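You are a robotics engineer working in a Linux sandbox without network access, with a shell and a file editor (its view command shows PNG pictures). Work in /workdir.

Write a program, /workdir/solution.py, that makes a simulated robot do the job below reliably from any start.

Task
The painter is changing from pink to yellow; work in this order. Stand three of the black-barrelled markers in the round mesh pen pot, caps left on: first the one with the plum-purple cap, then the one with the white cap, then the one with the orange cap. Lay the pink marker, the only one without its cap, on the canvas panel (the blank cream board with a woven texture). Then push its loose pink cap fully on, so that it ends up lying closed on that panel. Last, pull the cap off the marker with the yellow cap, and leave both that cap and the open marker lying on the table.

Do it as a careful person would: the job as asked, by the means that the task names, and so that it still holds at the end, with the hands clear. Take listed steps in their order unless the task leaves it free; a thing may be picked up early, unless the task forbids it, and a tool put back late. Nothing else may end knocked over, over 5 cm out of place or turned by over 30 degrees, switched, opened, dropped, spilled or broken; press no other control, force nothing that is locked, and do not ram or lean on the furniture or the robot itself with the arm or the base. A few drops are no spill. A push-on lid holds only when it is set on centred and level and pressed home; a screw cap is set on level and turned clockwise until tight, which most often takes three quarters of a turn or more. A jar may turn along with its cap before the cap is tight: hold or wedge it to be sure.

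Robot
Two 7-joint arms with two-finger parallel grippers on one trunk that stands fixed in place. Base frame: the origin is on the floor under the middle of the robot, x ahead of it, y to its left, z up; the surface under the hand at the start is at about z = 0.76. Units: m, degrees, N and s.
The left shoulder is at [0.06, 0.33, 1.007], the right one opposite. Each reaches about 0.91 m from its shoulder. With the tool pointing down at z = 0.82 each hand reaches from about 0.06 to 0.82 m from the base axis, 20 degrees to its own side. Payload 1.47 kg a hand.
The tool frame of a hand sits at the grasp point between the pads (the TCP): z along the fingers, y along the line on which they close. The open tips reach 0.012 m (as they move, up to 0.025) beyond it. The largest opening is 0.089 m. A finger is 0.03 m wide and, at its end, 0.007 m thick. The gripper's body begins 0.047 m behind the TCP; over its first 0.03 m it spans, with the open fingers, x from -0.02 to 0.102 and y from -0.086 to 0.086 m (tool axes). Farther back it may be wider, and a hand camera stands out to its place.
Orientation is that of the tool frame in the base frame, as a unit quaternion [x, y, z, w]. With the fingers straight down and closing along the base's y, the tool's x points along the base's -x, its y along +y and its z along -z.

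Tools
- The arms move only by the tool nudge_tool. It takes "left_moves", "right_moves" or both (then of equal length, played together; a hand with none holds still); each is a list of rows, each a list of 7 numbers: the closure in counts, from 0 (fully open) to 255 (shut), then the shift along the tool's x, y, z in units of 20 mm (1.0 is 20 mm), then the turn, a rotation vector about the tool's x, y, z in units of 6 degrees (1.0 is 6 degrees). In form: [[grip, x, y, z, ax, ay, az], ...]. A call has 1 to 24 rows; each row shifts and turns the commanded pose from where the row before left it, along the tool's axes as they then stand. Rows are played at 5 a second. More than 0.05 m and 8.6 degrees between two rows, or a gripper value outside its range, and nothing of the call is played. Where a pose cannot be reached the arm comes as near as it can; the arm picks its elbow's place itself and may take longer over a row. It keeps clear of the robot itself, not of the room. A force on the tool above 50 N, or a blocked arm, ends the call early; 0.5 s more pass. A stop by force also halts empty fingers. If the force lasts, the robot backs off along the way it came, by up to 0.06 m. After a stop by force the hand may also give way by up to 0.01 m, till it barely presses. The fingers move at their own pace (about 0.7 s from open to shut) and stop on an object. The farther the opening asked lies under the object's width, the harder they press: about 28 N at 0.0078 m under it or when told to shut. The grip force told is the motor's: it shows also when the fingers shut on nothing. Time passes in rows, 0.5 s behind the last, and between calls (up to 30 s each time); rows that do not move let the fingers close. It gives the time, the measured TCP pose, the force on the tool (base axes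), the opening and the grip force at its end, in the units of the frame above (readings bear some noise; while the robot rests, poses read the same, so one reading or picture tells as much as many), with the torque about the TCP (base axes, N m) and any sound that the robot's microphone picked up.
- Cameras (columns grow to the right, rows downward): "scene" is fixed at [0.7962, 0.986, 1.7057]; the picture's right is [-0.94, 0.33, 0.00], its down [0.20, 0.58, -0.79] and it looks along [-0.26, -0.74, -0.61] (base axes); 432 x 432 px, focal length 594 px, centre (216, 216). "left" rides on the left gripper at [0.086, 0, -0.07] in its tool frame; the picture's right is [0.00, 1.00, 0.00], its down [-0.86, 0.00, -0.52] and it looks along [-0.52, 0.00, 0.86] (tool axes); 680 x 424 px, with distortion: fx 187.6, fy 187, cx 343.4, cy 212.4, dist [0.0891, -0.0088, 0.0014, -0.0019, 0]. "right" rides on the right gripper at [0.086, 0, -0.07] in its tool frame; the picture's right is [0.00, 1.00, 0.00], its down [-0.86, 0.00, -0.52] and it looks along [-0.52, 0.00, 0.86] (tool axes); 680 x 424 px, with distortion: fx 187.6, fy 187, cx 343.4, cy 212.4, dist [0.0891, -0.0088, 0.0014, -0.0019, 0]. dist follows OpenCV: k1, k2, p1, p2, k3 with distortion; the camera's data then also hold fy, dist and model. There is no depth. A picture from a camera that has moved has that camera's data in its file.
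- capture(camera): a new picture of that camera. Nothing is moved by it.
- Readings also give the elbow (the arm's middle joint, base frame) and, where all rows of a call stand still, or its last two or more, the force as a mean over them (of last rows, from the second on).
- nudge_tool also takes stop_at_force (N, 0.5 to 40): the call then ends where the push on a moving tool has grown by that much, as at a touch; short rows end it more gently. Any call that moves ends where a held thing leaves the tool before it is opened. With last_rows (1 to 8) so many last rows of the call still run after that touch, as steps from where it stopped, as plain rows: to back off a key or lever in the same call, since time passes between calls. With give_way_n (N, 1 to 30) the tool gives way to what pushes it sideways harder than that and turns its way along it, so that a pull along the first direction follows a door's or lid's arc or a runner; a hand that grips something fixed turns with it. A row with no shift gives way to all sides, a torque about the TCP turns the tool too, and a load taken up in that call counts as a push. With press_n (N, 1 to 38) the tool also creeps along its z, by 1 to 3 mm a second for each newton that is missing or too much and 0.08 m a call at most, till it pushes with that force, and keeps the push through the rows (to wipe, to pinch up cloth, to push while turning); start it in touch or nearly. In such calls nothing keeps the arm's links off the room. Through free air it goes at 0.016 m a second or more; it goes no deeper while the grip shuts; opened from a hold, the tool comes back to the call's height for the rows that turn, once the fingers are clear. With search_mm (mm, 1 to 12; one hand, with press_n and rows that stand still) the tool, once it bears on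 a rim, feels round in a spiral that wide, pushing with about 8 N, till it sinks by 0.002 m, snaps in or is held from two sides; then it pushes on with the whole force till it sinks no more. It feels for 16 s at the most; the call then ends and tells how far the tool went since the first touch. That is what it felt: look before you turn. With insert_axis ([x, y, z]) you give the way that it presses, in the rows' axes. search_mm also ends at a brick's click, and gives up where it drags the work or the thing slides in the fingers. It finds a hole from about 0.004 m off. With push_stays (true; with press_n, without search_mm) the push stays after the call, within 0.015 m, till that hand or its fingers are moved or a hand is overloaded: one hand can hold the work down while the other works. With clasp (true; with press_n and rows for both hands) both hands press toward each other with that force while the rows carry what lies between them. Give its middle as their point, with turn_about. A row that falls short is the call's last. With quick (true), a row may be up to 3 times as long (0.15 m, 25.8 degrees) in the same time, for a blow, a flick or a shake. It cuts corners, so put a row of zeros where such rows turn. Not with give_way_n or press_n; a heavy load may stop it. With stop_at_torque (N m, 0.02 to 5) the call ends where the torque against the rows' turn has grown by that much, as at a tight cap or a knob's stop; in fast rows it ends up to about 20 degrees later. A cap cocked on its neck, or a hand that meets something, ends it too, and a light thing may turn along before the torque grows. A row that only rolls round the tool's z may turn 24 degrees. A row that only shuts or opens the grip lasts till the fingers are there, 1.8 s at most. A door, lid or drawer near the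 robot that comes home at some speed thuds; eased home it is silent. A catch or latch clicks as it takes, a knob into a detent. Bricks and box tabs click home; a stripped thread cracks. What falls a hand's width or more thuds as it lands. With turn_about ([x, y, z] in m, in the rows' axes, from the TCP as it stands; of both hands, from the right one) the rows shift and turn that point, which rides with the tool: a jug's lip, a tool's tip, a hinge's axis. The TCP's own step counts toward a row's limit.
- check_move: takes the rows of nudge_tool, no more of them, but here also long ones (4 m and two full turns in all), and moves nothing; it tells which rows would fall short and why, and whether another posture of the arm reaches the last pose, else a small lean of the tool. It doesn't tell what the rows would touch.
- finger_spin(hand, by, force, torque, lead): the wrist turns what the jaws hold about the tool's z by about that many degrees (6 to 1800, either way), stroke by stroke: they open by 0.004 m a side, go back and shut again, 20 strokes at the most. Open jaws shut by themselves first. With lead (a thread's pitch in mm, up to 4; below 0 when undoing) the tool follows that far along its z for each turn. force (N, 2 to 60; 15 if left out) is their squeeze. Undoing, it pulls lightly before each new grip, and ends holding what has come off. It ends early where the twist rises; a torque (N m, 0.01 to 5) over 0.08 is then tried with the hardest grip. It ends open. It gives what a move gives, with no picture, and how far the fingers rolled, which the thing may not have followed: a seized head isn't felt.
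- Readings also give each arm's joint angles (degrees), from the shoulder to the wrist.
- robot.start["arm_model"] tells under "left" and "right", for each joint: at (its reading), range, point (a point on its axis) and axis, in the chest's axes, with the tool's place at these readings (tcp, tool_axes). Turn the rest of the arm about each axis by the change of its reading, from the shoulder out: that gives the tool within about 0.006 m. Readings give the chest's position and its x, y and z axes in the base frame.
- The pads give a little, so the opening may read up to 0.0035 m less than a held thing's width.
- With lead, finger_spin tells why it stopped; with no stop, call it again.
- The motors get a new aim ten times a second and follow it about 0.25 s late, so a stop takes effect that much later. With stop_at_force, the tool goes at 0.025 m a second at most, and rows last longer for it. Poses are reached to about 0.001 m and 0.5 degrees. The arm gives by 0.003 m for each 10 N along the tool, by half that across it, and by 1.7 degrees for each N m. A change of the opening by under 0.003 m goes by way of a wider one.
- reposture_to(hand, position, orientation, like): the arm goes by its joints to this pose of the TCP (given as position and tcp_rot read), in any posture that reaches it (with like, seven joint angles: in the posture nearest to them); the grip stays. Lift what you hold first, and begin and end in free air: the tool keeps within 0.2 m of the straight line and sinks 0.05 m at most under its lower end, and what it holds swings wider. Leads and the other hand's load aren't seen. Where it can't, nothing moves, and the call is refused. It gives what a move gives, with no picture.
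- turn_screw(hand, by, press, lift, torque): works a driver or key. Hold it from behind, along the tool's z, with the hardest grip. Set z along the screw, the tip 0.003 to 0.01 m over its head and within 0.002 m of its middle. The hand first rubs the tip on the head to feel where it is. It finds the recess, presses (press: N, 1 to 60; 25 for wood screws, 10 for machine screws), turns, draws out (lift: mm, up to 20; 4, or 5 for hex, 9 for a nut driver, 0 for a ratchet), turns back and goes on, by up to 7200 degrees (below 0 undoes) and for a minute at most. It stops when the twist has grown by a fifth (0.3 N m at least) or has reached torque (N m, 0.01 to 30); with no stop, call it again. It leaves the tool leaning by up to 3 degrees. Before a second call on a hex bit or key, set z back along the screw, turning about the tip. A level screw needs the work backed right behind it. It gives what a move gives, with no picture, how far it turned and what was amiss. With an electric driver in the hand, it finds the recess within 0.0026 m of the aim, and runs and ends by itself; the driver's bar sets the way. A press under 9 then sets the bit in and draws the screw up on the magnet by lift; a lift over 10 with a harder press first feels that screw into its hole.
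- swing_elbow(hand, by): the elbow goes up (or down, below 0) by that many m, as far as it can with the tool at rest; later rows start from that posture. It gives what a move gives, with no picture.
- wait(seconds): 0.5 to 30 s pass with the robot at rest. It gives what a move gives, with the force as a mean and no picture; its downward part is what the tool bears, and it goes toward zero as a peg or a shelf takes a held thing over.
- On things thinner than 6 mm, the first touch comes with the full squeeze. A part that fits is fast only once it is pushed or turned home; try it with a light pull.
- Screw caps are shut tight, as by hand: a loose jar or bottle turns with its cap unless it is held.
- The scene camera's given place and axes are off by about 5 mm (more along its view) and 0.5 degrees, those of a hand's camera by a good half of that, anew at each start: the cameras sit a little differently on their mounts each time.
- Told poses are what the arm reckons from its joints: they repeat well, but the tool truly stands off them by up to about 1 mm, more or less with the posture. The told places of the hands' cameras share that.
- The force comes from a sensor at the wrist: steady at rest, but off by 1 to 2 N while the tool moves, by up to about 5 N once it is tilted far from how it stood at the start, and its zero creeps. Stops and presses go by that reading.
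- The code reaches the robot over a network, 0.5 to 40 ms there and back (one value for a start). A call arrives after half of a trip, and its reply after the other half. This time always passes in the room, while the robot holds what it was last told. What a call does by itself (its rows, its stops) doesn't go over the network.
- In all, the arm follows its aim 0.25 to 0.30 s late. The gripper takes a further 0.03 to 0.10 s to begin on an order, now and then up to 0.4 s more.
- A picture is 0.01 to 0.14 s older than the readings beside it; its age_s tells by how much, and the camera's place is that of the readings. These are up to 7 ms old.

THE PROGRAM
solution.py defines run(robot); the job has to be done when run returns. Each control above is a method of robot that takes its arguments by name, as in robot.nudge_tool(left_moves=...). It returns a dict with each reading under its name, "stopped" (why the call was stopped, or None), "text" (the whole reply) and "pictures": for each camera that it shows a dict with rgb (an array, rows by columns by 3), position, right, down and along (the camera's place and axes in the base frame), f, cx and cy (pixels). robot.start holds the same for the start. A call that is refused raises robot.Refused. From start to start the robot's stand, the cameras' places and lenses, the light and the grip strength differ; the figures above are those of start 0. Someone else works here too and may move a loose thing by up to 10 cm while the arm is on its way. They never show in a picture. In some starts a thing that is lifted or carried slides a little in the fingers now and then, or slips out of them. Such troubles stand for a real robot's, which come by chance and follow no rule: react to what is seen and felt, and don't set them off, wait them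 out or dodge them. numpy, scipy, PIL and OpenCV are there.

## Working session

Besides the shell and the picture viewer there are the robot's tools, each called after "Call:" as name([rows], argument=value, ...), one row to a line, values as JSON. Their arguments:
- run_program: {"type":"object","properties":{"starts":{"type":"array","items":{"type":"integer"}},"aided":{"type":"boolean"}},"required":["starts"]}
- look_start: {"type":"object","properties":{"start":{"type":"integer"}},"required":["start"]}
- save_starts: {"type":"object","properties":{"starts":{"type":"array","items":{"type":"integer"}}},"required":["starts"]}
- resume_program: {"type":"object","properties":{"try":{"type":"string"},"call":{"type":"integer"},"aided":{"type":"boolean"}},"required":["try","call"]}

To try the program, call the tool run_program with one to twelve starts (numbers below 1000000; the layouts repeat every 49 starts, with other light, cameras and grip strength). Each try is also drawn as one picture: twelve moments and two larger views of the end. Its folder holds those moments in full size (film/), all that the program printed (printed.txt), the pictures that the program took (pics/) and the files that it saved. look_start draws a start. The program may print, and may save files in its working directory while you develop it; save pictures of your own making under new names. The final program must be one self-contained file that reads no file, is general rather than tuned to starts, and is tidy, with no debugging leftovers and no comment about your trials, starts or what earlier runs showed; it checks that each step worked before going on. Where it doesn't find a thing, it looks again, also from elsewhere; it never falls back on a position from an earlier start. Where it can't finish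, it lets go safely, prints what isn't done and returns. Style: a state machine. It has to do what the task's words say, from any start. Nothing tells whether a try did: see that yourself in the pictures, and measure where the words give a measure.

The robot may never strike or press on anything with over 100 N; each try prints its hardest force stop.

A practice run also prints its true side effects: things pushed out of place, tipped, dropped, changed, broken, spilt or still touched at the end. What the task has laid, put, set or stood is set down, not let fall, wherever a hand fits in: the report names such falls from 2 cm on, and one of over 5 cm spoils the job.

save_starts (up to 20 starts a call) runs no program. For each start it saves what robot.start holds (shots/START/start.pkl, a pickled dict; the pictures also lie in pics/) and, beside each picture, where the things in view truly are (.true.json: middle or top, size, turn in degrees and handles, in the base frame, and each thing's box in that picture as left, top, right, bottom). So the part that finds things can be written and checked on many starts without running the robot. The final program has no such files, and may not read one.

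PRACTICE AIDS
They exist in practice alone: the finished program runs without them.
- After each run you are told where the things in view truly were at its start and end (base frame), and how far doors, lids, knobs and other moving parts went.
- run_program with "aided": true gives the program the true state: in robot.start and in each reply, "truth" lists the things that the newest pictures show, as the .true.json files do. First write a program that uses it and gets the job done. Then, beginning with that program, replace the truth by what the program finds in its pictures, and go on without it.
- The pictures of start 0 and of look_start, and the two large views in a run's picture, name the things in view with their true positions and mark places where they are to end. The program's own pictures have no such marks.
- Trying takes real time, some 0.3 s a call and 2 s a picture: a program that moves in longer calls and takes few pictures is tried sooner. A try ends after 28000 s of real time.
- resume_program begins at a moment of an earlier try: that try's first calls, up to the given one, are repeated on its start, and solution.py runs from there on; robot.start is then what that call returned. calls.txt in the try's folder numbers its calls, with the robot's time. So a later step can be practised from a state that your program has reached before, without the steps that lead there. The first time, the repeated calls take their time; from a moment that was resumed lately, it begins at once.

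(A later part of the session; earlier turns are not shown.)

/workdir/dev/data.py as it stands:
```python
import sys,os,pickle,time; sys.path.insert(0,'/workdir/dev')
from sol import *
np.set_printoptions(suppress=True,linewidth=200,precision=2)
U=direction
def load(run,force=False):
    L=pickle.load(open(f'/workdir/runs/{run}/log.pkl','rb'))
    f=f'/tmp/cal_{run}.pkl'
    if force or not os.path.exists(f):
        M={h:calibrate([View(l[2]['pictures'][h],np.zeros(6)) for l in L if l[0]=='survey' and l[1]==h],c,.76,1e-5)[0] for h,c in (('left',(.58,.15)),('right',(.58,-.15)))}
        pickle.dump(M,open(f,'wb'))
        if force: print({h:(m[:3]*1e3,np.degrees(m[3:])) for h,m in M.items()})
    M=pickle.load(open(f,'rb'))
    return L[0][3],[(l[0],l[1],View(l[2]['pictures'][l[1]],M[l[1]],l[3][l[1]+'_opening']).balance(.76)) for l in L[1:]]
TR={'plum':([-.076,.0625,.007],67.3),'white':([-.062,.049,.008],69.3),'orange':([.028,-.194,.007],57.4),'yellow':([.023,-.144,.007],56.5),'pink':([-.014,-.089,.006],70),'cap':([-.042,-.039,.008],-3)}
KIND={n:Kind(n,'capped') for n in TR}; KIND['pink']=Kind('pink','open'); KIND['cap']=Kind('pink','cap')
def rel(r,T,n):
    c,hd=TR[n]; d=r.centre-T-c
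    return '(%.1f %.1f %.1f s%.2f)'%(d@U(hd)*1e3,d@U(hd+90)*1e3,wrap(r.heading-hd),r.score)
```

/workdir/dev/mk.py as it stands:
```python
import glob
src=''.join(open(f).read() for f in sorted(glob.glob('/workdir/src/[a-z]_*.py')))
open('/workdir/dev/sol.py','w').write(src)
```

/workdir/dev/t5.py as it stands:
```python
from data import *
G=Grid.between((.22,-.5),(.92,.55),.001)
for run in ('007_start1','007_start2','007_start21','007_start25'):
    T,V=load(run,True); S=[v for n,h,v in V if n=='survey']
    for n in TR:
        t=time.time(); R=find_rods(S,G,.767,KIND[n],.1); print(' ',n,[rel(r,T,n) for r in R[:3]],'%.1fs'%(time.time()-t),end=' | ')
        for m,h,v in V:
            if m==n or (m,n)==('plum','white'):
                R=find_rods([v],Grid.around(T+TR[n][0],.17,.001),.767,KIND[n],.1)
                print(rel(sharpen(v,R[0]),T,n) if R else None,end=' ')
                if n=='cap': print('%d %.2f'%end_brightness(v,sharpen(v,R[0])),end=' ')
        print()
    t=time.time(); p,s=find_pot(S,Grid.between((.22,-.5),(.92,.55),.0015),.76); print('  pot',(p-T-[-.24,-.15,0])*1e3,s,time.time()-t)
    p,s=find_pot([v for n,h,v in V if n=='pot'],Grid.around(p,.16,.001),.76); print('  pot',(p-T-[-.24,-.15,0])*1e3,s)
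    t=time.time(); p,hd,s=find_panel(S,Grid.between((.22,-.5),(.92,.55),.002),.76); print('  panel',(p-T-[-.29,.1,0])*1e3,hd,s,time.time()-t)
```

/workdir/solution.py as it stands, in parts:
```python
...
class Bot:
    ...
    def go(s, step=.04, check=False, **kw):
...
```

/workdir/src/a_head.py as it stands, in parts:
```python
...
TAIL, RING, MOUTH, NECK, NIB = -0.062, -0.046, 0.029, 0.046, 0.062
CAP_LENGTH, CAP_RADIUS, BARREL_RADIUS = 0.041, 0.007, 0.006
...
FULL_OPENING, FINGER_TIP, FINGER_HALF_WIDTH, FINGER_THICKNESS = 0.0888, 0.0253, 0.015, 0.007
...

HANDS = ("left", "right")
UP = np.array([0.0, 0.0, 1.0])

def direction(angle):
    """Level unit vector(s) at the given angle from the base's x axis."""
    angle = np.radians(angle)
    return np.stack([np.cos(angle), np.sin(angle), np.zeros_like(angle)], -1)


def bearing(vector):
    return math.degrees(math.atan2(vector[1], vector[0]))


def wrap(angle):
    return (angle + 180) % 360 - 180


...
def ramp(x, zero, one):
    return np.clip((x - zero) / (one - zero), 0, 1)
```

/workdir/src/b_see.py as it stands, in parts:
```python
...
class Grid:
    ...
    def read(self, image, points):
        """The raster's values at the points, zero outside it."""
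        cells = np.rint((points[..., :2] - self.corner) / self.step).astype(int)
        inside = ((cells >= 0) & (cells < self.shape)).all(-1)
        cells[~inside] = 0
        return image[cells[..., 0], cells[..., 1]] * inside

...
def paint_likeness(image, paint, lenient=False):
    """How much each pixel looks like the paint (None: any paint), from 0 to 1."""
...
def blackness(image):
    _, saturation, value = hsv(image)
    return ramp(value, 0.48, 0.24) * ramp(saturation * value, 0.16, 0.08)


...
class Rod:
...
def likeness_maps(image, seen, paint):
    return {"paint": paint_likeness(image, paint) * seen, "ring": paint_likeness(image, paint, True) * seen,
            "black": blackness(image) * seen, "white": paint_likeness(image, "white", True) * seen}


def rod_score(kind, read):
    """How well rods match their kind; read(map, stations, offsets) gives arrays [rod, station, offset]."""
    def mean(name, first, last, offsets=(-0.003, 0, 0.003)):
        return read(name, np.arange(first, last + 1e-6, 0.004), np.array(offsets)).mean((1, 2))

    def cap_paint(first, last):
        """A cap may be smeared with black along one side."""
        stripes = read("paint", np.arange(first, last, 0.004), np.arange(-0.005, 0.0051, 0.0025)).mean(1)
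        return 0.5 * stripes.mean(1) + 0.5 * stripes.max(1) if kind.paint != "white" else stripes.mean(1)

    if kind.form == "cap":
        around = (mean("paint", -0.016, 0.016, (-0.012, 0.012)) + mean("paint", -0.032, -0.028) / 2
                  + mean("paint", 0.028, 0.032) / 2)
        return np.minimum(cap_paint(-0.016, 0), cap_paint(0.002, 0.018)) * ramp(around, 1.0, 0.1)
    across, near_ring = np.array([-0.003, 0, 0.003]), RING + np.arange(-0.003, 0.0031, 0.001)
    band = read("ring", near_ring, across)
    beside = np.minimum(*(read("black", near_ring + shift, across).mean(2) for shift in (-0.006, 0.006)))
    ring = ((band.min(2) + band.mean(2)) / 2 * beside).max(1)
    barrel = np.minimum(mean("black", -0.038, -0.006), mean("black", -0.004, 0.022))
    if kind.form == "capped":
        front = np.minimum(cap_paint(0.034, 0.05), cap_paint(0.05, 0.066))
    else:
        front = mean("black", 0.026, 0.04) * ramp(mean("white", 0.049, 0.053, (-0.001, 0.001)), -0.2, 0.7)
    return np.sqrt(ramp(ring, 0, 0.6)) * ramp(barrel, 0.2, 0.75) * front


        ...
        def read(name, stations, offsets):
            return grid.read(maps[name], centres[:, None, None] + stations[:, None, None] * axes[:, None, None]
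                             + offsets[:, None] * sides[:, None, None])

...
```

View /tmp/m.png

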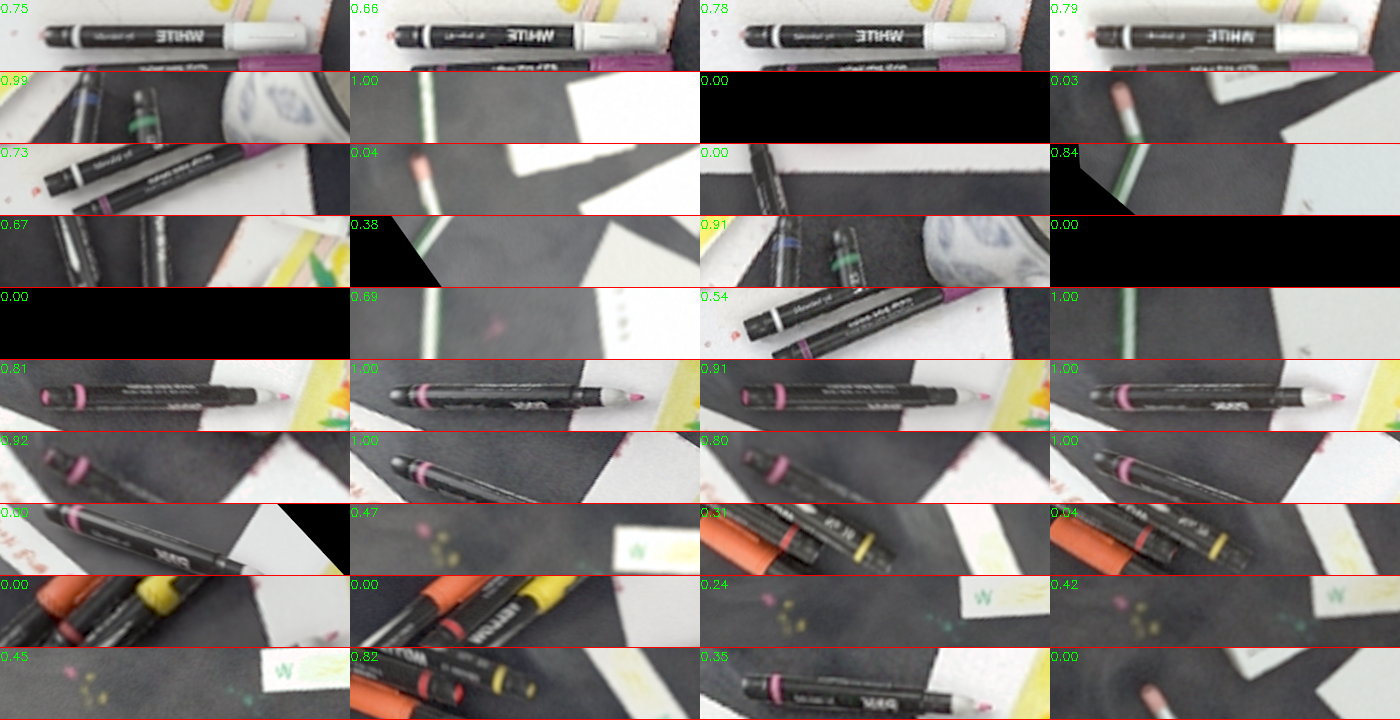

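```bash
cd /workdir; python3 - <<'E'
s=open('src/b_see.py').read()
s=s.replace('''"black": blackness(image) * seen, "white": paint_likeness(image, "white", True) * seen}''','''"black": blackness(image) * seen, "white": paint_likeness(image, "white", True) * seen,
            "shade": np.log(image.max(-1).clip(0) + 0.03)}''')
s=s.replace('''    if kind.form == "capped":
        front = np.minimum(cap_paint(0.034, 0.05), cap_paint(0.05, 0.066))''','''    steps = np.diff(read("shade", np.arange(-0.04, 0.025, 0.004), np.arange(-0.009, 0.0091, 0.002)), axis=2)
    low, high = np.percentile(steps, (30, 70), axis=1)
    streaks = (low.clip(0) - high.clip(None, 0)).sum(1)
    if kind.form == "capped":
        front = np.minimum(cap_paint(0.034, 0.05), cap_paint(0.05, 0.066))''')
s=s.replace('''ramp(barrel, 0.2, 0.75) * front''','''ramp(barrel, 0.2, 0.65) * ramp(streaks, 0.15, 0.6) * front''')
open('src/b_see.py','w').write(s)
E
python3 dev/mk.py; cd dev; python3 t5.py
```

```text
{'left': (array([ 1.12,  0.73, -2.32]), array([-0.08, -0.04, -0.03])), 'right': (array([-0.53, -1.35,  5.58]), array([ 0.05,  0.39, -0.13]))}
  plum ['(-0.9 1.0 -1.3 s1.00)'] 1.6s | (-1.2 0.8 -0.4 s0.98) (-1.4 0.7 -0.5 s0.98) 
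  white ['(-0.6 0.6 -1.3 s0.96)', '(-49.5 1.9 178.7 s0.56)', '(-92.6 -230.9 2.7 s0.53)'] 2.3s | (-49.5 1.1 179.5 s0.39) (-1.0 0.7 -0.3 s0.88) 
  orange ['(0.8 -1.2 0.6 s0.94)', '(96.3 -90.5 6.6 s0.42)'] 1.5s | (-1.1 -0.6 -0.1 s0.97) (-0.2 0.3 1.1 s0.98) 
  yellow ['(-0.3 0.5 1.5 s0.63)', '(-17.2 0.9 -0.5 s0.11)'] 1.8s | (-1.8 -1.9 -1.8 s0.84) 
  pink ['(0.3 0.9 -2.0 s0.55)', '(-17.0 2.1 2.0 s0.14)', '(121.0 114.1 2.0 s0.11)'] 1.2s | (-0.2 -0.3 -0.3 s0.91) (-0.9 -0.1 -0.1 s0.97) 
  cap ['(3.0 -0.8 -3.0 s0.96)', '(30.4 69.7 155.0 s0.28)'] 1.2s | (-0.2 -1.1 -2.3 s0.95) 1 0.28 (-0.2 -1.0 177.7 s0.98) 1 0.59 
  pot [-0.5 -2.5  0. ] 0.6475964784622192 1.056147575378418
  pot [-0.5 -2.5  0. ] 0.8024000525474548
  panel [-2. -2.  4.] 90.0 0.9166327714920044 0.90891432762146
{'left': (array([ 0.08, -1.52,  2.3 ]), array([ 0.39, -0.1 , -0.23])), 'right': (array([2.33, 0.95, 1.89]), array([ 0.07,  0.21, -0.28]))}
  plum ['(0.8 -0.5 -1.3 s0.99)'] 2.1s | (0.5 -0.0 -0.5 s0.96) (0.1 -0.3 -0.7 s0.94) 
  white ['(0.7 0.0 -1.3 s1.00)', '(-46.9 0.7 178.7 s0.60)', '(-29.1 17.6 176.7 s0.48)'] 2.5s | (-48.3 0.3 179.4 s0.41) (0.0 -0.3 -0.5 s0.95) 
  orange ['(2.3 -2.1 2.6 s0.98)', '(97.7 -91.5 8.6 s0.63)'] 1.6s | (1.6 -1.2 0.9 s0.96) (0.7 -0.6 0.8 s0.98) 
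  yellow ['(1.9 -4.4 -0.5 s0.78)'] 2.1s | (0.0 -3.0 -0.8 s0.86) 
  pink ['(1.8 -4.4 0.0 s0.23)', '(-97.8 -60.5 172.0 s0.17)', '(158.0 -40.2 14.0 s0.13)'] 1.9s | (0.9 -0.6 -0.1 s0.85) (0.9 -2.0 -0.2 s0.96) 
  cap ['(0.1 -1.0 175.0 s0.97)', '(100.8 44.3 -3.0 s0.36)', '(88.8 44.7 -177.0 s0.35)'] 1.0s | (0.5 -0.1 -2.8 s0.96) 1 0.23 (0.7 -0.0 177.2 s0.95) 1 0.63 
  pot [-0.  -1.5  0. ] 0.6089196801185608 0.8357746601104736
  pot [ 2.  -1.5  0. ] 0.7999700903892517
  panel [-2.  0.  4.] 90.0 0.9468544721603394 0.9002785682678223
{'left': (array([ 1.64, -2.85, -3.94]), array([-0.13, -0.23,  0.1 ])), 'right': (array([-1.53, -2.88, -1.25]), array([-0.13, -0.  ,  0.09]))}
  plum ['(0.6 -2.7 -1.3 s0.99)'] 1.2s | (0.2 -3.0 -0.5 s0.96) (-0.1 -2.7 -0.5 s0.98) 
  white ['(0.8 -3.1 -1.3 s1.00)', '(-92.1 -235.0 2.7 s0.62)', '(-32.9 -2.6 178.7 s0.45)'] 2.1s | (-48.2 -2.6 179.4 s0.40) (0.0 -2.6 -0.4 s0.93) 
  orange ['(1.0 -3.4 0.6 s0.99)', '(97.4 -92.9 8.6 s0.56)', '(74.0 12.8 -3.4 s0.12)'] 1.3s | (0.2 -3.2 -0.2 s0.99) (0.4 -1.8 0.9 s0.99) 
  yellow ['(0.8 -2.7 -0.5 s0.83)', '(-16.4 -2.1 -0.5 s0.11)'] 2.1s | (-1.1 -4.1 -1.9 s0.84) 
  pink ['(0.8 -1.6 0.0 s0.52)'] 1.6s | (-0.0 -2.0 -0.6 s1.00) (-0.5 -2.8 -0.3 s0.99) 
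  cap ['(7.1 -2.6 -11.0 s0.92)', '(100.0 40.3 1.0 s0.43)', '(35.4 69.9 155.0 s0.32)'] 1.4s | (3.4 -1.9 177.0 s0.96) -1 0.29 (1.6 -1.8 177.5 s0.98) 1 0.59 
  pot [ 2.5 -2.5  0. ] 0.6660211682319641 0.9880261421203613
  pot [ 2.5 -2.5  0. ] 0.7887822389602661
  panel [ 4. -2.  4.] 90.0 0.9410557746887207 0.9467389583587646
{'left': (array([ 4.35,  1.95, -1.99]), array([-0.11,  0.14,  0.28])), 'right': (array([-0.81, -1.08, -2.09]), array([ 0.17, -0.09,  0.1 ]))}
  plum ['(1.4 -2.9 0.7 s0.94)'] 1.4s | (1.0 -1.0 -0.4 s0.96) (0.4 -1.2 -0.6 s0.95) 
  white ['(1.4 -1.9 -1.3 s0.98)', '(-90.6 -234.9 0.7 s0.81)', '(-600.9 -226.0 110.7 s0.66)'] 1.8s | (-33.4 -1.1 179.0 s0.58) (0.7 -1.4 -0.6 s1.00) 
  orange ['(2.7 -2.3 0.6 s0.98)', '(96.9 -92.0 8.6 s0.71)', '(75.1 14.7 -3.4 s0.17)'] 1.4s | (0.7 -1.9 -0.2 s0.97) (1.4 -0.4 0.3 s0.98) 
  yellow ['(1.9 -4.4 -0.5 s0.81)', '(-15.0 -0.8 1.5 s0.12)'] 1.7s | (0.2 -3.1 -1.9 s0.87) 
  pink ['(2.4 -4.7 -2.0 s0.62)', '(106.9 106.7 176.0 s0.47)', '(121.5 103.0 178.0 s0.20)'] 1.3s | (0.6 -1.6 -0.5 s0.98) (1.0 -1.3 -0.6 s1.00) 
  cap ['(2.0 -0.9 177.0 s0.99)', '(-20.9 150.1 75.0 s0.45)', '(35.4 68.9 155.0 s0.22)'] 1.3s | (2.0 0.5 177.0 s0.99) -1 0.28 (1.6 0.4 177.7 s0.99) 1 0.80 
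  pot [-0.   1.5  0. ] 0.6444385647773743 1.059870958328247
  pot [ 1.  -0.5  0. ] 0.7781201004981995
  panel [2. 0. 4.] 90.0 0.9101159572601318 0.952113151550293
```

```bash
cd /workdir; python3 - <<'E'
import json,glob
for s in (1,2,21,25,5,9):
    t=json.load(open(glob.glob(f'shots/{s}/pics/*scene*.true.json')[0]))['things']
    print(s,[(x['name'][:6],x.get('centre',x.get('top'))[:2],x['yaw']) for x in t if x['name'][:4] in ('plum','pen ','smal','pain','pink')])
import pickle
for s in (1,2,21,25):
    d=pickle.load(open(f'shots/{s}/start.pkl','rb')); print({k:v for k,v in d.items() if 'chest' in k})
print(d.keys())
E
cat runs/005_start4/calls.txt | head -5; cat runs/005_start4/printed.txt | tail -30
```

```text
1 [('plum p', [0.644, 0.113], -125.0), ('pen po', [0.48, -0.1], -90.0), ('pink p', [0.706, -0.039], -110.0), ('small ', [0.43, 0.15], -90.0), ('painti', [0.72, 0.05], -90.0)]
2 [('plum p', [0.594, 0.163], -125.0), ('pen po', [0.43, -0.05], -90.0), ('pink p', [0.656, 0.011], -110.0), ('small ', [0.38, 0.2], -90.0), ('painti', [0.67, 0.1], -90.0), ('pink m', [0.628, 0.061], 147.0)]
21 [('plum p', [0.644, 0.112], -125.0), ('pen po', [0.48, -0.1], -90.0), ('pink p', [0.706, -0.039], -110.0), ('small ', [0.43, 0.15], -90.0), ('painti', [0.72, 0.05], -90.0)]
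25 [('plum p', [0.594, 0.162], -125.0), ('pen po', [0.43, -0.05], -90.0), ('pink p', [0.656, 0.011], -110.0), ('small ', [0.38, 0.2], -90.0), ('painti', [0.67, 0.1], -90.0)]
5 [('plum p', [0.644, 0.112], -125.0), ('pen po', [0.48, -0.1], -90.0), ('pink p', [0.706, -0.039], -110.0), ('small ', [0.43, 0.15], -90.0), ('painti', [0.72, 0.05], -90.0)]
9 [('plum p', [0.644, 0.112], -125.0), ('pen po', [0.48, -0.1], -90.0), ('pink p', [0.706, -0.039], -110.0), ('small ', [0.43, 0.15], -90.0), ('painti', [0.72, 0.05], -90.0)]
{'chest position': [0.0001, -0.0, 1.007], 'chest axes': [[1.0, 0.0, 0.0], [0.0, 1.0, 0.0], [0.0, 0.0, 1.0]]}
{'chest position': [0.0003, -0.0001, 1.0071], 'chest axes': [[1.0, 0.0, 0.0], [0.0, 1.0, 0.0], [0.0, 0.0, 1.0]]}
{'chest position': [0.0, -0.0001, 1.0071], 'chest axes': [[1.0, -0.0002, 0.0], [0.0002, 1.0, 0.0], [0.0, 0.0, 1.0]]}
{'chest position': [0.0001, -0.0, 1.0071], 'chest axes': [[1.0, -0.0002, 0.0], [0.0002, 1.0, 0.0], [0.0, 0.0, 1.0]]}
dict_keys(['stopped', 'text', 'time_s', 'left_position', 'left_tcp_rot', 'left_ft_force', 'left_ft_torque', 'left_opening', 'left_grip_force', 'left_joint angles', 'left_elbow', 'right_position', 'right_tcp_rot', 'right_ft_force', 'right_ft_torque', 'right_opening', 'right_grip_force', 'right_joint angles', 'right_elbow', 'chest position', 'chest axes', 'pictures', 'arm_model'])
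1 2.2 s nudge_tool
2 5.2 s nudge_tool
3 5.2 s capture
4 6.1 s nudge_tool
5 9.1 s nudge_tool
    T orange paint marker [0.747, -0.093, 0.826] -85.0 89
    T yellow paint marker [0.715, -0.027, 0.767] -31.0 90
    T orange marker cap [0.772, -0.052, 0.827] -84.0 89
    T red paint marker [0.773, -0.023, 0.767] -124.0 90
stopped stopped in row 8 (right hand): the force on the tool changed by as much as was asked; the commanded pose now lies on the row's line, as far along as the tool got
  dz [ 0.00091705 -0.00014517  0.00085151]
put right 107.0 [0.4194, -0.2924, 0.7855] [90.  -0.2] F [0.4, 0.0, 0.5] T [0.0, 0.04, 0.01] op 0.0121 27.8 [13.3, 1.1, -7.4, 150.9, 1.1, 28.4, 94.9]
stopped stopped in row 15 (right hand): the force on the tool changed by as much as was asked; the commanded pose now lies on the row's line, as far along as the tool got
  dz [-2.00000000e-04  3.07436087e-06 -1.01044272e-03]
down right 115.6 [0.4198, -0.1967, 0.7891] [90.2 30.1] F [-0.3, -0.5, 1.0] T [0.1, -0.09, 0.02] op 0.0301 0.1 [23.1, 14.6, 9.6, 132.1, -33.5, 56.1, 147.2]
shut right 117.5 [0.4197, -0.1968, 0.7903] [90.1 29.9] F [-0.1, -0.6, 0.8] T [0.11, -0.03, 0.0] op 0.0152 27.8 [23.1, 14.1, 9.6, 132.5, -33.7, 55.8, 147.5]
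over right 124.8 [0.4698, -0.0302, 1.0134] [ 60.4 -48. ] F [0.9, -0.7, -0.1] T [0.08, 0.12, 0.08] op 0.0152 28.2 [40.2, -14.6, -5.6, 140.0, 62.1, 20.2, 100.8]
in right 129.7 [0.4579, -0.0539, 0.8911] [ 59.9 -47.9] F [0.7, -0.7, 0.3] T [0.04, 0.13, 0.07] op 0.0152 28.2 [42.8, -2.6, -9.6, 142.9, 104.2, 19.8, 56.2]
stopped stopped in row 7 (right hand): the force on the tool changed by as much as was asked; the commanded pose now lies on the row's line, as far along as the tool got
  dz [0.00124422 0.00024004 0.00367491]
in right 131.7 [0.4574, -0.0552, 0.8852] [ 59.9 -47.9] F [1.1, -1.1, 0.6] T [0.09, 0.14, 0.09] op 0.0152 28.1 [42.6, -1.9, -9.7, 143.0, 105.8, 20.3, 54.2]
    T plum paint marker [0.475, -0.051, 0.819] 71.0 33
    T pen pot [0.479, -0.049, 0.809] -93.0 0
    T white paint marker [0.489, -0.059, 0.821] 78.0 30
    T orange paint marker [0.471, -0.034, 0.822] -101.0 27
    T plum marker cap [0.463, -0.074, 0.86] 71.0 33
    T white marker cap [0.477, -0.079, 0.863] 78.0 30
    T orange marker cap [0.485, -0.019, 0.865] -101.0 27
    T plum paint marker [0.475, -0.051, 0.819] 71.0 33
    T pen pot [0.479, -0.049, 0.809] -93.0 0
    T white paint marker [0.489, -0.059, 0.821] 78.0 30
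    T orange paint marker [0.471, -0.034, 0.822] -101.0 27
    T orange marker cap [0.485, -0.019, 0.865] -101.0 27
    T plum marker cap [0.463, -0.074, 0.86] 71.0 33
    T white marker cap [0.477, -0.079, 0.863] 78.0 30
```

```bash
cd /workdir; head -32 runs/005_start4/printed.txt | cut -c1-220; ls runs/005_start4/pics | head -40; python3 - <<'E'
import cv2,numpy as np,pickle
L=pickle.load(open('runs/005_start4/log.pkl','rb'))
print([(i,l[0],l[1]) for i,l in enumerate(L)])
ims=[L[i][2]['pictures'][L[i][1]]['rgb'][...,::-1] for i in (0,1,3,4)]
cv2.imwrite('/tmp/m.png',np.vstack([np.hstack(ims[:2]),np.hstack(ims[2:])]))
E
```

```text
stopped stopped in row 13 (left hand): the force on the tool changed by as much as was asked; the commanded pose now lies on the row's line, as far along as the tool got
  dz [0.00023758 0.00075929 0.004     ]
down left 9.1 [0.6261, 0.1199, 0.791] [67.2 -0.2] F [-0.2, 0.1, 1.0] T [0.0, -0.02, 0.01] op 0.0149 0.0 [48.4, 43.4, -34.9, 93.2, 29.4, 52.5, -110.1]
shut left 10.8 [0.6261, 0.1198, 0.7913] [67.2 -0.2] F [-0.1, 0.0, 0.3] T [-0.01, -0.03, 0.0] op 0.0121 28.1 [48.2, 43.8, -34.9, 92.3, 29.1, 53.7, -109.8]
    T plum paint marker [0.643, 0.163, 0.848] -173.0 89
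    T white paint marker [0.658, 0.149, 0.768] -147.0 89
    T plum marker cap [0.662, 0.208, 0.85] -173.0 89
    T white marker cap [0.674, 0.195, 0.769] -148.0 89
stopped stopped in row 9 (left hand): the force on the tool changed by as much as was asked; the commanded pose now lies on the row's line, as far along as the tool got
  dz [-0.00029044  0.00063282 -0.00022753]
put left 17.3 [0.4396, 0.3244, 0.7907] [90.2 -0.3] F [-0.3, 0.2, 0.1] T [-0.03, -0.04, 0.0] op 0.0121 27.9 [62.9, 6.0, -60.7, 147.4, 9.9, 29.9, -96.1]
    T plum paint marker [0.439, 0.371, 0.767] -90.0 90
    T plum marker cap [0.439, 0.419, 0.768] -90.0 90
stopped stopped in row 16 (left hand): the force on the tool changed by as much as was asked; the commanded pose now lies on the row's line, as far along as the tool got
  dz [-0.0002      0.00110307 -0.00111044]
down left 25.0 [0.4398, 0.4244, 0.789] [90.1 29.8] F [0.1, 0.0, 0.5] T [0.04, 0.01, 0.01] op 0.0301 0.0 [87.3, -32.8, -114.2, 135.1, -4.4, 45.0, -113.2]
shut left 26.7 [0.4398, 0.4243, 0.7901] [90.1 29.8] F [0.2, -0.3, 0.6] T [0.03, 0.01, 0.0] op 0.0139 28.0 [87.2, -32.6, -113.9, 135.1, -4.3, 45.1, -113.3]
over left 33.3 [0.4762, -0.0604, 1.014] [-119.9  -48. ] F [0.1, 0.0, 0.5] T [0.06, -0.04, 0.0] op 0.0139 27.7 [33.8, 18.4, -9.5, 95.7, 52.1, 78.7, 67.8]
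in left 38.2 [0.4869, -0.038, 0.8917] [-119.9  -47.9] F [0.2, -0.2, 0.5] T [0.08, -0.04, -0.01] op 0.0139 28.3 [33.7, 27.2, -11.3, 102.0, 56.8, 71.8, 53.9]
stopped stopped in row 14 (left hand): the force on the tool changed by as much as was asked; the commanded pose now lies on the row's line, as far along as the tool got
  dz [-0.00106528 -0.00047044 -0.00065596]
in left 41.6 [0.487, -0.0366, 0.8819] [-119.9  -47.9] F [0.2, -0.1, 1.0] T [0.04, -0.02, 0.0] op 0.0139 28.0 [33.5, 28.1, -11.1, 102.4, 57.2, 71.1, 52.8]
    T plum paint marker [0.474, -0.06, 0.823] 60.0 25
    T pen pot [0.48, -0.05, 0.809] -90.0 0
    T white paint marker [0.658, 0.149, 0.768] -147.0 89
    T orange paint marker [0.748, -0.094, 0.767] -123.0 89
    T plum marker cap [0.464, -0.078, 0.866] 60.0 25
    T white marker cap [0.674, 0.195, 0.769] -148.0 89
stopped stopped in row 16 (left hand): the force on the tool changed by as much as was asked; the commanded pose now lies on the row's line, as far along as the tool got
  dz [ 0.00096088  0.00094371 -0.00051044]
down left 57.4 [0.6778, 0.1998, 0.7906] [69.2 30. ] F [-0.2, -0.2, 0.9] T [0.05, -0.05, 0.02] op 0.0245 0.1 [-2.2, 51.3, 7.1, 72.8, 24.8, 67.9, -119.9]
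shut left 60.1 [0.6767, 0.1995, 0.7905] [69.2 30. ] F [0.0, -0.1, 0.5] T [0.05, -0.03, 0.02] op 0.0139 27.9 [-2.2, 51.1, 7.2, 73.2, 24.8, 67.7, -120.0]
000_left.json
000_left.png
000_right.json
000_right.png
000_scene.json
000_scene.png
004_left.json
004_left.png
011_left.json
011_left.png
018_left.json
018_left.png
020_left.json
020_left.png
027_left.json
027_left.png
030_left.json
030_left.png
035_scene.json
035_scene.png
039_scene.json
039_scene.png
043_left.json
043_left.png
050_left.json
050_left.png
054_left.json
054_left.png
059_scene.json
059_scene.png
063_scene.json
063_scene.png
069_right.json
069_right.png
077_right.json
077_right.png
087_right.json
087_right.png
095_right.json
095_right.png
[(0, 'hover', 'left'), (1, '', 'left'), (2, '', 'left'), (3, 'hover', 'left'), (4, 'held', 'left'), (5, 'overpot', 'left'), (6, '', 'scene'), (7, '', 'scene'), (8, 'hover', 'left'), (9, 'held', 'left'), (10, 'overpot', 'left'), (11, '', 'scene'), (12, '', 'scene'), (13, 'hover', 'right'), (14, '', 'right'), (15, 'hover', 'right'), (16, '', 'right'), (17, 'overpot', 'right'), (18, '', 'scene'), (19, '', 'scene'), (20, '', 'right')]
```

View /tmp/m.png

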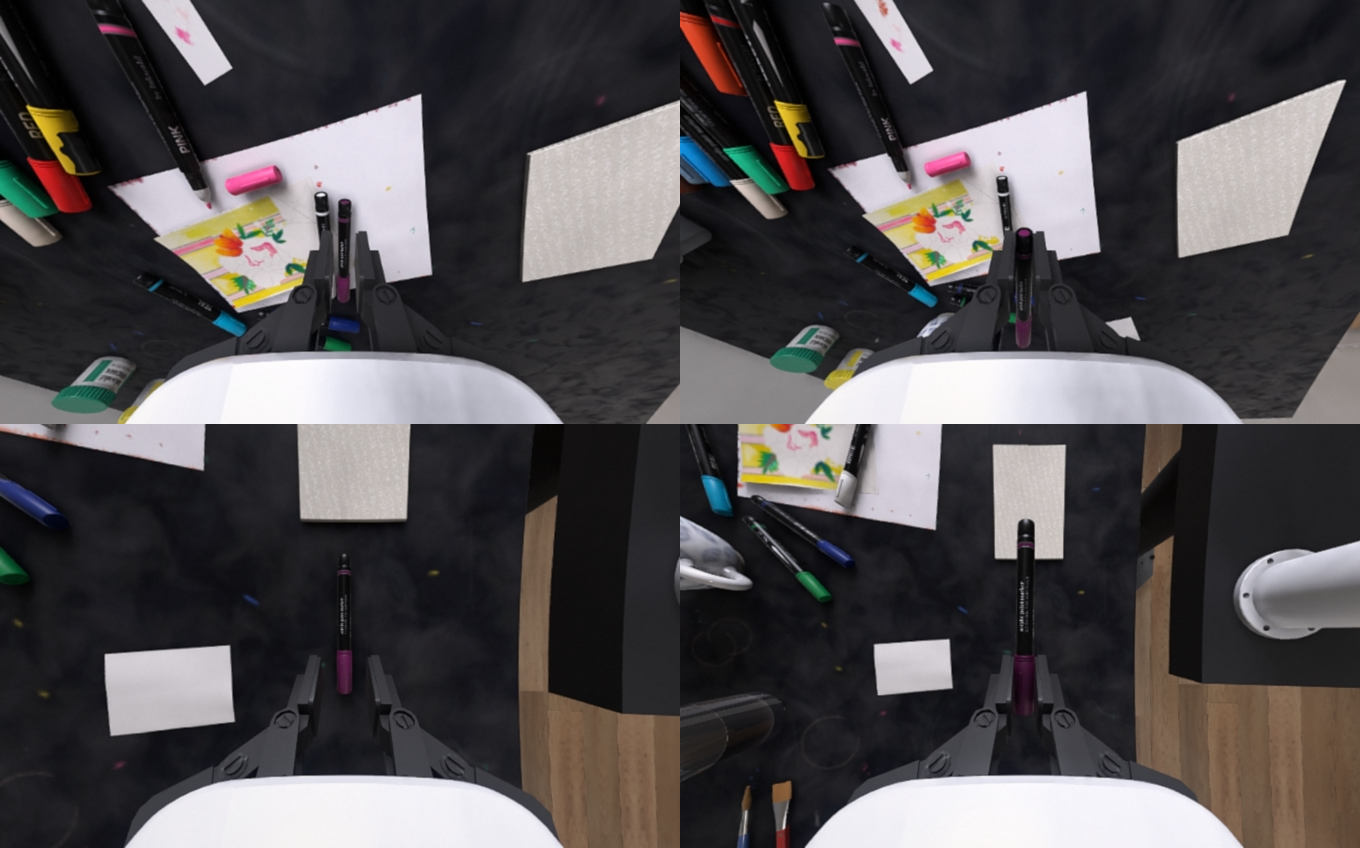

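```bash
cd /workdir; cat > src/c_move.py <<'E'


# --------------------------------------------------------------------- moving

class Setback(Exception):
    """A step did not work out; the state machine lets go, looks again and retries."""


@dataclass(frozen=True)
class Pose:
    """A tool pose.  The camera is on the side opposite the yaw; a lean tips the wrist towards the yaw."""
    position: np.ndarray
    yaw: float
    lean: float = 0.0

    @property
    def axes(self):
        (c, s, _), (cl, sl, _) = direction(self.yaw), direction(self.lean)
        return np.array([[-c * cl, -s, -c * sl], [-s * cl, c, -s * sl], [sl, 0, -cl]])

    def shifted(self, shift):
        return replace(self, position=self.position + shift)

    def no_lower_than(self, z):
        return self.shifted(max(z - self.position[2], 0) * UP)


def placing(tool_point, place, yaw, lean):
    """The pose that brings a point of the tool frame to a place in the room."""
    pose = Pose(np.asarray(place, float), yaw, lean)
    return pose.shifted(-pose.axes @ tool_point)


class Arms:
    """The robot's two arms, moved along straight lines between poses."""

    def __init__(self, robot):
        self.robot, self.reading = robot, robot.start
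        self.grips = {hand: 0.0 for hand in HANDS}
        chest = np.array(robot.start["chest position"])
        self.shoulders = {hand: chest + SHOULDER * [1, SIDES[hand], 1] for hand in HANDS}

    def frame(self, hand):
        return np.array(self.reading[f"{hand}_position"]), Rotation.from_quat(self.reading[f"{hand}_tcp_rot"])

    def pose(self, hand):
        position, turn = self.frame(hand)
        axes = turn.as_matrix()
        return Pose(position, bearing(axes[:, 1]) - 90, bearing([-axes[2, 2], axes[2, 0]]))

    def opening(self, hand):
        return self.reading[f"{hand}_opening"]

    def force(self, hand):
        return np.array(self.reading[f"{hand}_ft_force"])

    def twist(self, hand, pose):
        """The yaw from the arm's own direction; the wrist cannot turn through 0."""
        return (pose.yaw - bearing(pose.position - self.shoulders[hand])) % 360

    def spare_reach(self, hand, pose):
        """How much farther the arm could stretch at a pose; negative where it cannot take the pose."""
        along = pose.axes[:, 2]
        wrist = pose.position - WRIST_LENGTH * along - self.shoulders[hand]
        stretch = math.hypot(wrist @ along, np.linalg.norm(np.cross(wrist, along)) - WRIST_OFFSET)
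        if abs(self.twist(hand, pose) - 180) > 160 or np.linalg.norm(wrist[:2]) < 0.24:
            return -1.0
        return ARM_LENGTH - stretch

    def line(self, hand, start, goal, step, count=0):
        """Poses from start to goal, at most a step and 7 degrees apart."""
        twists = self.twist(hand, start), self.twist(hand, goal)
        swing = wrap(goal.yaw - start.yaw - twists[1] + twists[0])
        turn, tip = twists[1] - twists[0] + swing, goal.lean - start.lean
        shift = goal.position - start.position
        count = max(count, 1, math.ceil(np.linalg.norm(shift) / step), math.ceil(math.hypot(turn, tip) / 7))
        return [Pose(start.position + part * shift, start.yaw + part * turn, start.lean + part * tip)
                for part in np.arange(1, count + 1) / count]

    def rows(self, hand, poses):
        position, turn = self.frame(hand)
        rows = []
        for pose in poses:
            then = Rotation.from_matrix(pose.axes)
            shift, twist = turn.inv().apply(pose.position - position), (turn.inv() * then).as_rotvec(degrees=True)
            rows.append([self.grips[hand], *(shift / 0.02).tolist(), *(twist / 6).tolist()])
            position, turn = pose.position, then
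        return rows

    def play(self, paths, **options):
        """Plays paths of equal length together and comes to rest.  Tells why they were cut short, if so."""
        rows = {f"{hand}_moves": self.rows(hand, poses + poses[-1:] * 3) for hand, poses in paths.items()}
        for first in range(0, len(next(iter(rows.values()))), 24):
            self.reading = self.robot.nudge_tool(**{name: moves[first:first + 24] for name, moves in rows.items()},
                                                 **options)
            stopped = self.reading["stopped"]
            if stopped:
                self.reading = self.robot.wait(seconds=0.5)
                return stopped
        return None

    def move(self, hand, *goals, step=0.035):
        """Goes through free air by way of the goals."""
        poses = [self.pose(hand)]
        for goal in goals:
            poses += self.line(hand, poses[-1], goal, step)
        stopped = self.play({hand: poses[1:]})
        end = self.pose(hand)
        if stopped:
            raise Setback(f"the {hand} arm was stopped: {stopped}")
        if np.linalg.norm(end.position - goals[-1].position) > 0.008 or abs(wrap(end.yaw - goals[-1].yaw)) > 4:
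            raise Setback(f"the {hand} arm fell short")

    def feel(self, hand, goal, force, step=0.00125):
        """Goes slowly towards the goal; tells whether something stopped the hand."""
        return bool(self.play({hand: self.line(hand, self.pose(hand), goal, step)}, stop_at_force=force))

    def aim_fingers(self, hand, opening):
        """Sets the opening that the fingers take during the next move."""
        self.grips[hand] = float(np.clip(255 * (1 - opening / FULL_OPENING), 0, 255))

    def set_fingers(self, hand, opening):
        self.aim_fingers(hand, opening)
        self.reading = self.robot.nudge_tool(**{f"{hand}_moves": [[self.grips[hand]] + [0.0] * 6] * 2})
        return self.opening(hand)


def pad_point(lean, depth):
    """Where, in the tool frame, the pads bear on a level rod when they reach a depth below its axis."""
    if abs(lean) < 1:
        return np.array([0, 0, FINGER_TIP - depth])
    sine, cosine = abs(math.sin(math.radians(lean))), math.cos(math.radians(lean))
    run = min(2 * FINGER_HALF_WIDTH, depth / sine)
    return np.array([-np.sign(lean) * (FINGER_HALF_WIDTH - run / 2), 0, FINGER_TIP - (depth - run * sine / 2) / cosine])
E
python3 - <<'E'
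s=open('/workdir/src/a_head.py').read()
s=s.replace('''HANDS = ("left", "right")
''','''# The arms: the left shoulder from the chest, and the lengths that bound the reach.
SHOULDER = np.array([0.06, 0.33, 0.0])
ARM_LENGTH, WRIST_LENGTH, WRIST_OFFSET = 0.648, 0.247, 0.076

HANDS, SIDES = ("left", "right"), {"left": 1, "right": -1}
''')
open('/workdir/src/a_head.py','w').write(s)
E
cat > dev/e5.py <<'E'

U = direction
LOG = []
def say(*a):
    LOG.append(' '.join(str(x) for x in a)); open('log.txt', 'w').write('\n'.join(LOG))
def truth(A, cam, *names):
    r = A.robot.capture(camera=cam)
    t = r['truth']; t = t['things'] if isinstance(t, dict) else t
    for x in t:
        if any(n in x['name'] for n in names): say('    T', x['name'], x['centre'], x['yaw'], x['tilt'])
def show(A, h, tag=''):
    r = A.reading; p = A.pose(h)
    say(tag, h, r['time_s'], r[h + '_position'], '%.1f %.1f' % (p.yaw, p.lean), 'F', r[h + '_ft_force'], 'T', r[h + '_ft_torque'], 'op', r[h + '_opening'], [k + ':' + str(v) for k, v in r.items() if 'sound' in k or 'hear' in k])
def grasp(A, h, c, head, station, yaw, lean, rad, w, force=2, cam=True):
    c = np.array(c); p = placing(pad_point(lean, rad - .0007), c + station * U(head), yaw, lean)
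    A.aim_fingers(h, w)
    A.move(h, p.no_lower_than(.93), p.shifted(.016 * UP))
    A.feel(h, p.shifted(-.005 * UP), force); show(A, h, 'down')
    A.move(h, A.pose(h).shifted(.0007 * UP))
    A.set_fingers(h, 0); show(A, h, 'shut')
    q = A.pose(h)
    hc = q.axes.T @ (c - q.position); hc[1] = 0
    return hc, q.axes.T @ U(head)
def run(robot):
    A = Arms(robot)
    t = robot.start['truth']; t = t['things'] if isinstance(t, dict) else t
    T = np.array([x for x in t if x['name'] == 'painting table'][0]['top'])
    A.move('left', Pose(np.array([.36, .40, 1.02]), 60))
    hm = grasp(A, 'right', T + [-.014, -.089, .0065], 70, -.02, 70, -15, .006, .026)
    A.move('right', A.pose('right').no_lower_than(.93))
    P = T + [-.29, .1, .010]
    pm = placing(hm[0], P, 90, -15)
    A.move('right', pm.no_lower_than(.93), pm.shifted(.008 * UP))
    A.feel('right', pm.shifted(-.005 * UP), 1.5); show(A, 'right', 'lay')
    A.move('right', A.pose('right').shifted(.004 * UP)); truth(A, 'right', 'pink')
    q = A.pose('right'); M = q.position + q.axes @ hm[0]; M[2] = P[2] + .004
    hc = grasp(A, 'left', T + [-.042, -.039, .008], -5, -.004, -5, -15, .007, .028)
    A.move('left', A.pose('left').no_lower_than(.93)); truth(A, 'left', 'pink')
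    A.move('left', Pose(np.array([.5, .3, .93]), 270, -15))
    home = M + (MOUTH + CAP_LENGTH / 2) * U(90)
    for off in ([0, 0, 0], [.002, 0, 0], [0, 0, .002], [.0035, 0, 0]):
        pc = placing(hc[0], home + off, 270, -15)
        A.move('left', pc.shifted(.045 * U(90) + .03 * UP), pc.shifted(.04 * U(90))); truth(A, 'left', 'pink'); robot.capture(camera='right')
        say('off', off, 'goal', pc.position)
        for d in (.02, .016, .012, .008, .005, .003, .002, .001, 0, -.001, -.002, -.004, -.006):
            s = A.feel('left', pc.shifted(d * U(90)), 25, .002); show(A, 'left', '%.3f' % d); say('        R', A.reading['right_position'], A.reading['right_ft_force'])
            if s: say('stopped')
            if abs(A.force('left')[1]) > 25: break
        truth(A, 'left', 'pink'); robot.capture(camera='right')
        for d in (0, .002, .004, .006, .008, .012, .02, .04):
            s = A.feel('left', pc.shifted(d * U(90)), 35, .002); show(A, 'left', 'pull %.3f' % d)
        truth(A, 'left', 'pink')
E
python3 dev/mk.py; cat dev/sol.py dev/e5.py > solution.py; grep -rh "" runs/005_start4/calls.txt | tail -2
```

```text
90 137.0 s nudge_tool
91 137.0 s capture
```

Call:
run_program(starts=[2], aided=true)

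```text
start 2: the program crashed; ended at 35 s after 15 calls; force stops 0; side effects: pink marker is still touched; picture: runs/008_start2/film.png
truly, at the start (base frame, m): plum paint marker middle [0.594, 0.163, 0.767], turned -125.0 degrees; pen pot middle [0.43, -0.05, 0.809], turned -90.0 degrees; white paint marker middle [0.608, 0.149, 0.768], turned -155.0 degrees; orange paint marker middle [0.698, -0.094, 0.767], turned -123.0 degrees; pink paint marker middle [0.656, 0.011, 0.766], turned -110.0 degrees; small canvas panel middle [0.38, 0.2, 0.762], turned -90.0 degrees; yellow paint marker middle [0.693, -0.044, 0.767], turned -123.0 degrees; painting table top [0.67, 0.1, 0.76], turned -90.0 degrees; paper test strip middle [0.612, -0.081, 0.761], its own corners [[0.599, -0.002, 0.76], [0.604, -0.16, 0.76], [0.626, -0.159, 0.76], [0.62, -0.002, 0.76]], 100% lying open; daisy sketch card middle [0.54, -0.285, 0.762], its own corners [[0.491, -0.244, 0.76], [0.484, -0.317, 0.76], [0.589, -0.326, 0.76], [0.595, -0.253, 0.76]], 100% lying open; pink marker cap middle [0.628, 0.061, 0.768], turned 147.0 degrees
truly, at the end (base frame, m): plum paint marker middle [0.594, 0.163, 0.767], turned -125.0 degrees; pen pot middle [0.43, -0.05, 0.809], turned -90.0 degrees; white paint marker middle [0.608, 0.149, 0.768], turned -155.0 degrees; orange paint marker middle [0.698, -0.094, 0.767], turned -123.0 degrees; pink paint marker middle [0.38, 0.2, 0.774], turned -130.0 degrees; small canvas panel middle [0.38, 0.2, 0.762], turned -90.0 degrees; yellow paint marker middle [0.693, -0.044, 0.767], turned -123.0 degrees; painting table top [0.67, 0.1, 0.76], turned -90.0 degrees; plum marker cap middle [0.613, 0.207, 0.769], turned -126.0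 degrees; white marker cap middle [0.625, 0.194, 0.769], turned -155.0 degrees; stained backing sheet middle [0.626, 0.13, 0.76], its own corners [[0.516, 0.235, 0.76], [0.494, 0.055, 0.761], [0.737, 0.025, 0.761], [0.759, 0.206, 0.76]], 100% lying open; dark blue marker cap middle [0.642, 0.278, 0.767], turned -37.0 degrees; flower painting middle [0.668, 0.134, 0.762], its own corners [[0.589, 0.192, 0.761], [0.589, 0.076, 0.761], [0.748, 0.076, 0.763], [0.747, 0.192, 0.766]], 100% lying open; pink marker cap middle [0.628, 0.061, 0.768], turned 92.0 degrees; dark blue paint marker middle [0.681, 0.249, 0.767], turned -37.0 degrees; dark green marker cap middle [0.672, 0.323, 0.767], turned -51.0 degrees
Traceback (most recent call last):
  File "solution.py", line 686, in run
    hc = grasp(A, 'left', T + [-.042, -.039, .008], -5, -.004, -5, -15, .007, .028)
  File "solution.py", line 666, in grasp
    A.move(h, p.no_lower_than(.93), p.shifted(.016 * UP))
    ~~~~~~^^^^^^^^^^^^^^^^^^^^^^^^^^^^^^^^^^^^^^^^^^^^^^^
  File "solution.py", line 627, in move
    raise Setback(f"the {hand} arm fell short")
<run_path>.Setback: the left arm fell short
```

```bash
cd /workdir; cat runs/008_start2/log.txt | cut -c1-200; tail -3 runs/008_start2/calls.txt; python3 - <<'E'
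s=open('/workdir/dev/e5.py').read()
a=s.index("    A.move('left', Pose(np.array([.36, .40")
b=s.index("    home = M")
s=s[:a]+'''    A.move('right', Pose(np.array([.36, -.36, 1.02]), 60))
    hc = grasp(A, 'left', T + [-.042, -.039, .008], -5, -.004, -5, -15, .007, .028)
    A.move('left', A.pose('left').no_lower_than(.93)); truth(A, 'left', 'pink')
    A.move('left', Pose(np.array([.42, .42, .93]), 270, -15))
    hm = grasp(A, 'right', T + [-.014, -.089, .0065], 70, -.02, 70, -15, .006, .026)
    A.move('right', A.pose('right').no_lower_than(.93))
    P = T + [-.29, .1, .010]
    pm = placing(hm[0], P, 90, -15)
    A.move('right', pm.no_lower_than(.93), pm.shifted(.008 * UP))
    A.feel('right', pm.shifted(-.005 * UP), 1.5); show(A, 'right', 'lay')
    A.move('right', A.pose('right').shifted(.004 * UP)); truth(A, 'right', 'pink')
    q = A.pose('right'); M = q.position + q.axes @ hm[0]; M[2] = P[2] + .004
'''+s[b:]
s=s.replace("def run(robot):\n    A = Arms(robot)\n","def run(robot):\n    A = Arms(robot)\n    try: go(A, robot)\n    except Setback as e: print(e, A.reading['text'])\ndef go(A, robot):\n")
open('/workdir/dev/e5.py','w').write(s)
E
cat dev/sol.py dev/e5.py > solution.py
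```

```text
down right 19.1 [0.6488, -0.0089, 0.7883] 70.1 -15.1 F [0.0, -0.2, 0.2] T [0.02, 0.01, 0.01] op 0.0256 []
shut right 21.6 [0.6485, -0.009, 0.7892] 70.1 -15.1 F [0.0, -0.1, 0.0] T [0.0, -0.01, 0.0] op 0.0124 []
lay right 31.0 [0.3801, 0.1796, 0.7932] 89.8 -15.0 F [-0.3, -0.3, 0.1] T [0.01, -0.05, 0.0] op 0.012 []
    T pink paint marker [0.38, 0.201, 0.774] -129.0 90
    T pink marker cap [0.628, 0.061, 0.768] 92.0 90
13 32.4 s nudge_tool
14 32.4 s capture
15 34.6 s nudge_tool
```

Call:
run_program(starts=[2], aided=true)

```text
start 2: the program ran to its end; ended at 205 s after 130 calls; force stops 0; side effects: backing sheet was pushed out of place; painting was pushed out of place; pink marker/cap is still touched; picture: runs/009_start2/film.png
truly, at the start (base frame, m): plum paint marker middle [0.594, 0.163, 0.767], turned -125.0 degrees; pen pot middle [0.43, -0.05, 0.809], turned -90.0 degrees; white paint marker middle [0.608, 0.149, 0.768], turned -155.0 degrees; orange paint marker middle [0.698, -0.094, 0.767], turned -123.0 degrees; pink paint marker middle [0.656, 0.011, 0.766], turned -110.0 degrees; small canvas panel middle [0.38, 0.2, 0.762], turned -90.0 degrees; yellow paint marker middle [0.693, -0.044, 0.767], turned -123.0 degrees; painting table top [0.67, 0.1, 0.76], turned -90.0 degrees; paper test strip middle [0.612, -0.081, 0.761], its own corners [[0.599, -0.002, 0.76], [0.604, -0.16, 0.76], [0.626, -0.159, 0.76], [0.62, -0.002, 0.76]], 100% lying open; daisy sketch card middle [0.54, -0.285, 0.762], its own corners [[0.491, -0.244, 0.76], [0.484, -0.317, 0.76], [0.589, -0.326, 0.76], [0.595, -0.253, 0.76]], 100% lying open; pink marker cap middle [0.628, 0.061, 0.768], turned 147.0 degrees
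truly, at the end (base frame, m): plum paint marker middle [0.45, 0.208, 0.767], turned 168.0 degrees; pen pot middle [0.43, -0.05, 0.809], turned -90.0 degrees; white paint marker middle [0.491, 0.189, 0.767], turned 160.0 degrees; orange paint marker middle [0.698, -0.094, 0.767], turned -123.0 degrees; pink paint marker middle [0.684, -0.035, 0.766], turned 148.0 degrees; small canvas panel middle [0.381, 0.193, 0.762], turned -88.0 degrees; yellow paint marker middle [0.693, -0.045, 0.767], turned -122.0 degrees; painting table top [0.67, 0.1, 0.76], turned -90.0 degrees; pink marker cap middle [0.384, 0.292, 0.772], turned 81.0 degrees; stained backing sheet middle [0.417, 0.366, 0.765], its own corners [[0.368, 0.51, 0.76], [0.265, 0.361, 0.76], [0.466, 0.222, 0.778], [0.569, 0.371, 0.764]], 100% lying open; plum marker cap middle [0.46, 0.256, 0.767], turned 168.0 degrees; white marker cap middle [0.508, 0.235, 0.768], turned 160.0 degrees; flower painting middle [0.602, 0.228, 0.764], its own corners [[0.574, 0.323, 0.764], [0.504, 0.231, 0.776], [0.629, 0.134, 0.765], [0.7, 0.225, 0.763]], 100% lying open; blank watercolour card middle [0.57, 0.43, 0.761], its own corners [[0.509, 0.45, 0.76], [0.53, 0.379, 0.76], [0.63, 0.409, 0.76], [0.609, 0.48, 0.76]], 100% lying open; dark blue marker cap middle [0.641, 0.277, 0.767], turned -30.0 degrees; dark green marker cap middle [0.672, 0.323, 0.767], turned -51.0 degrees
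```

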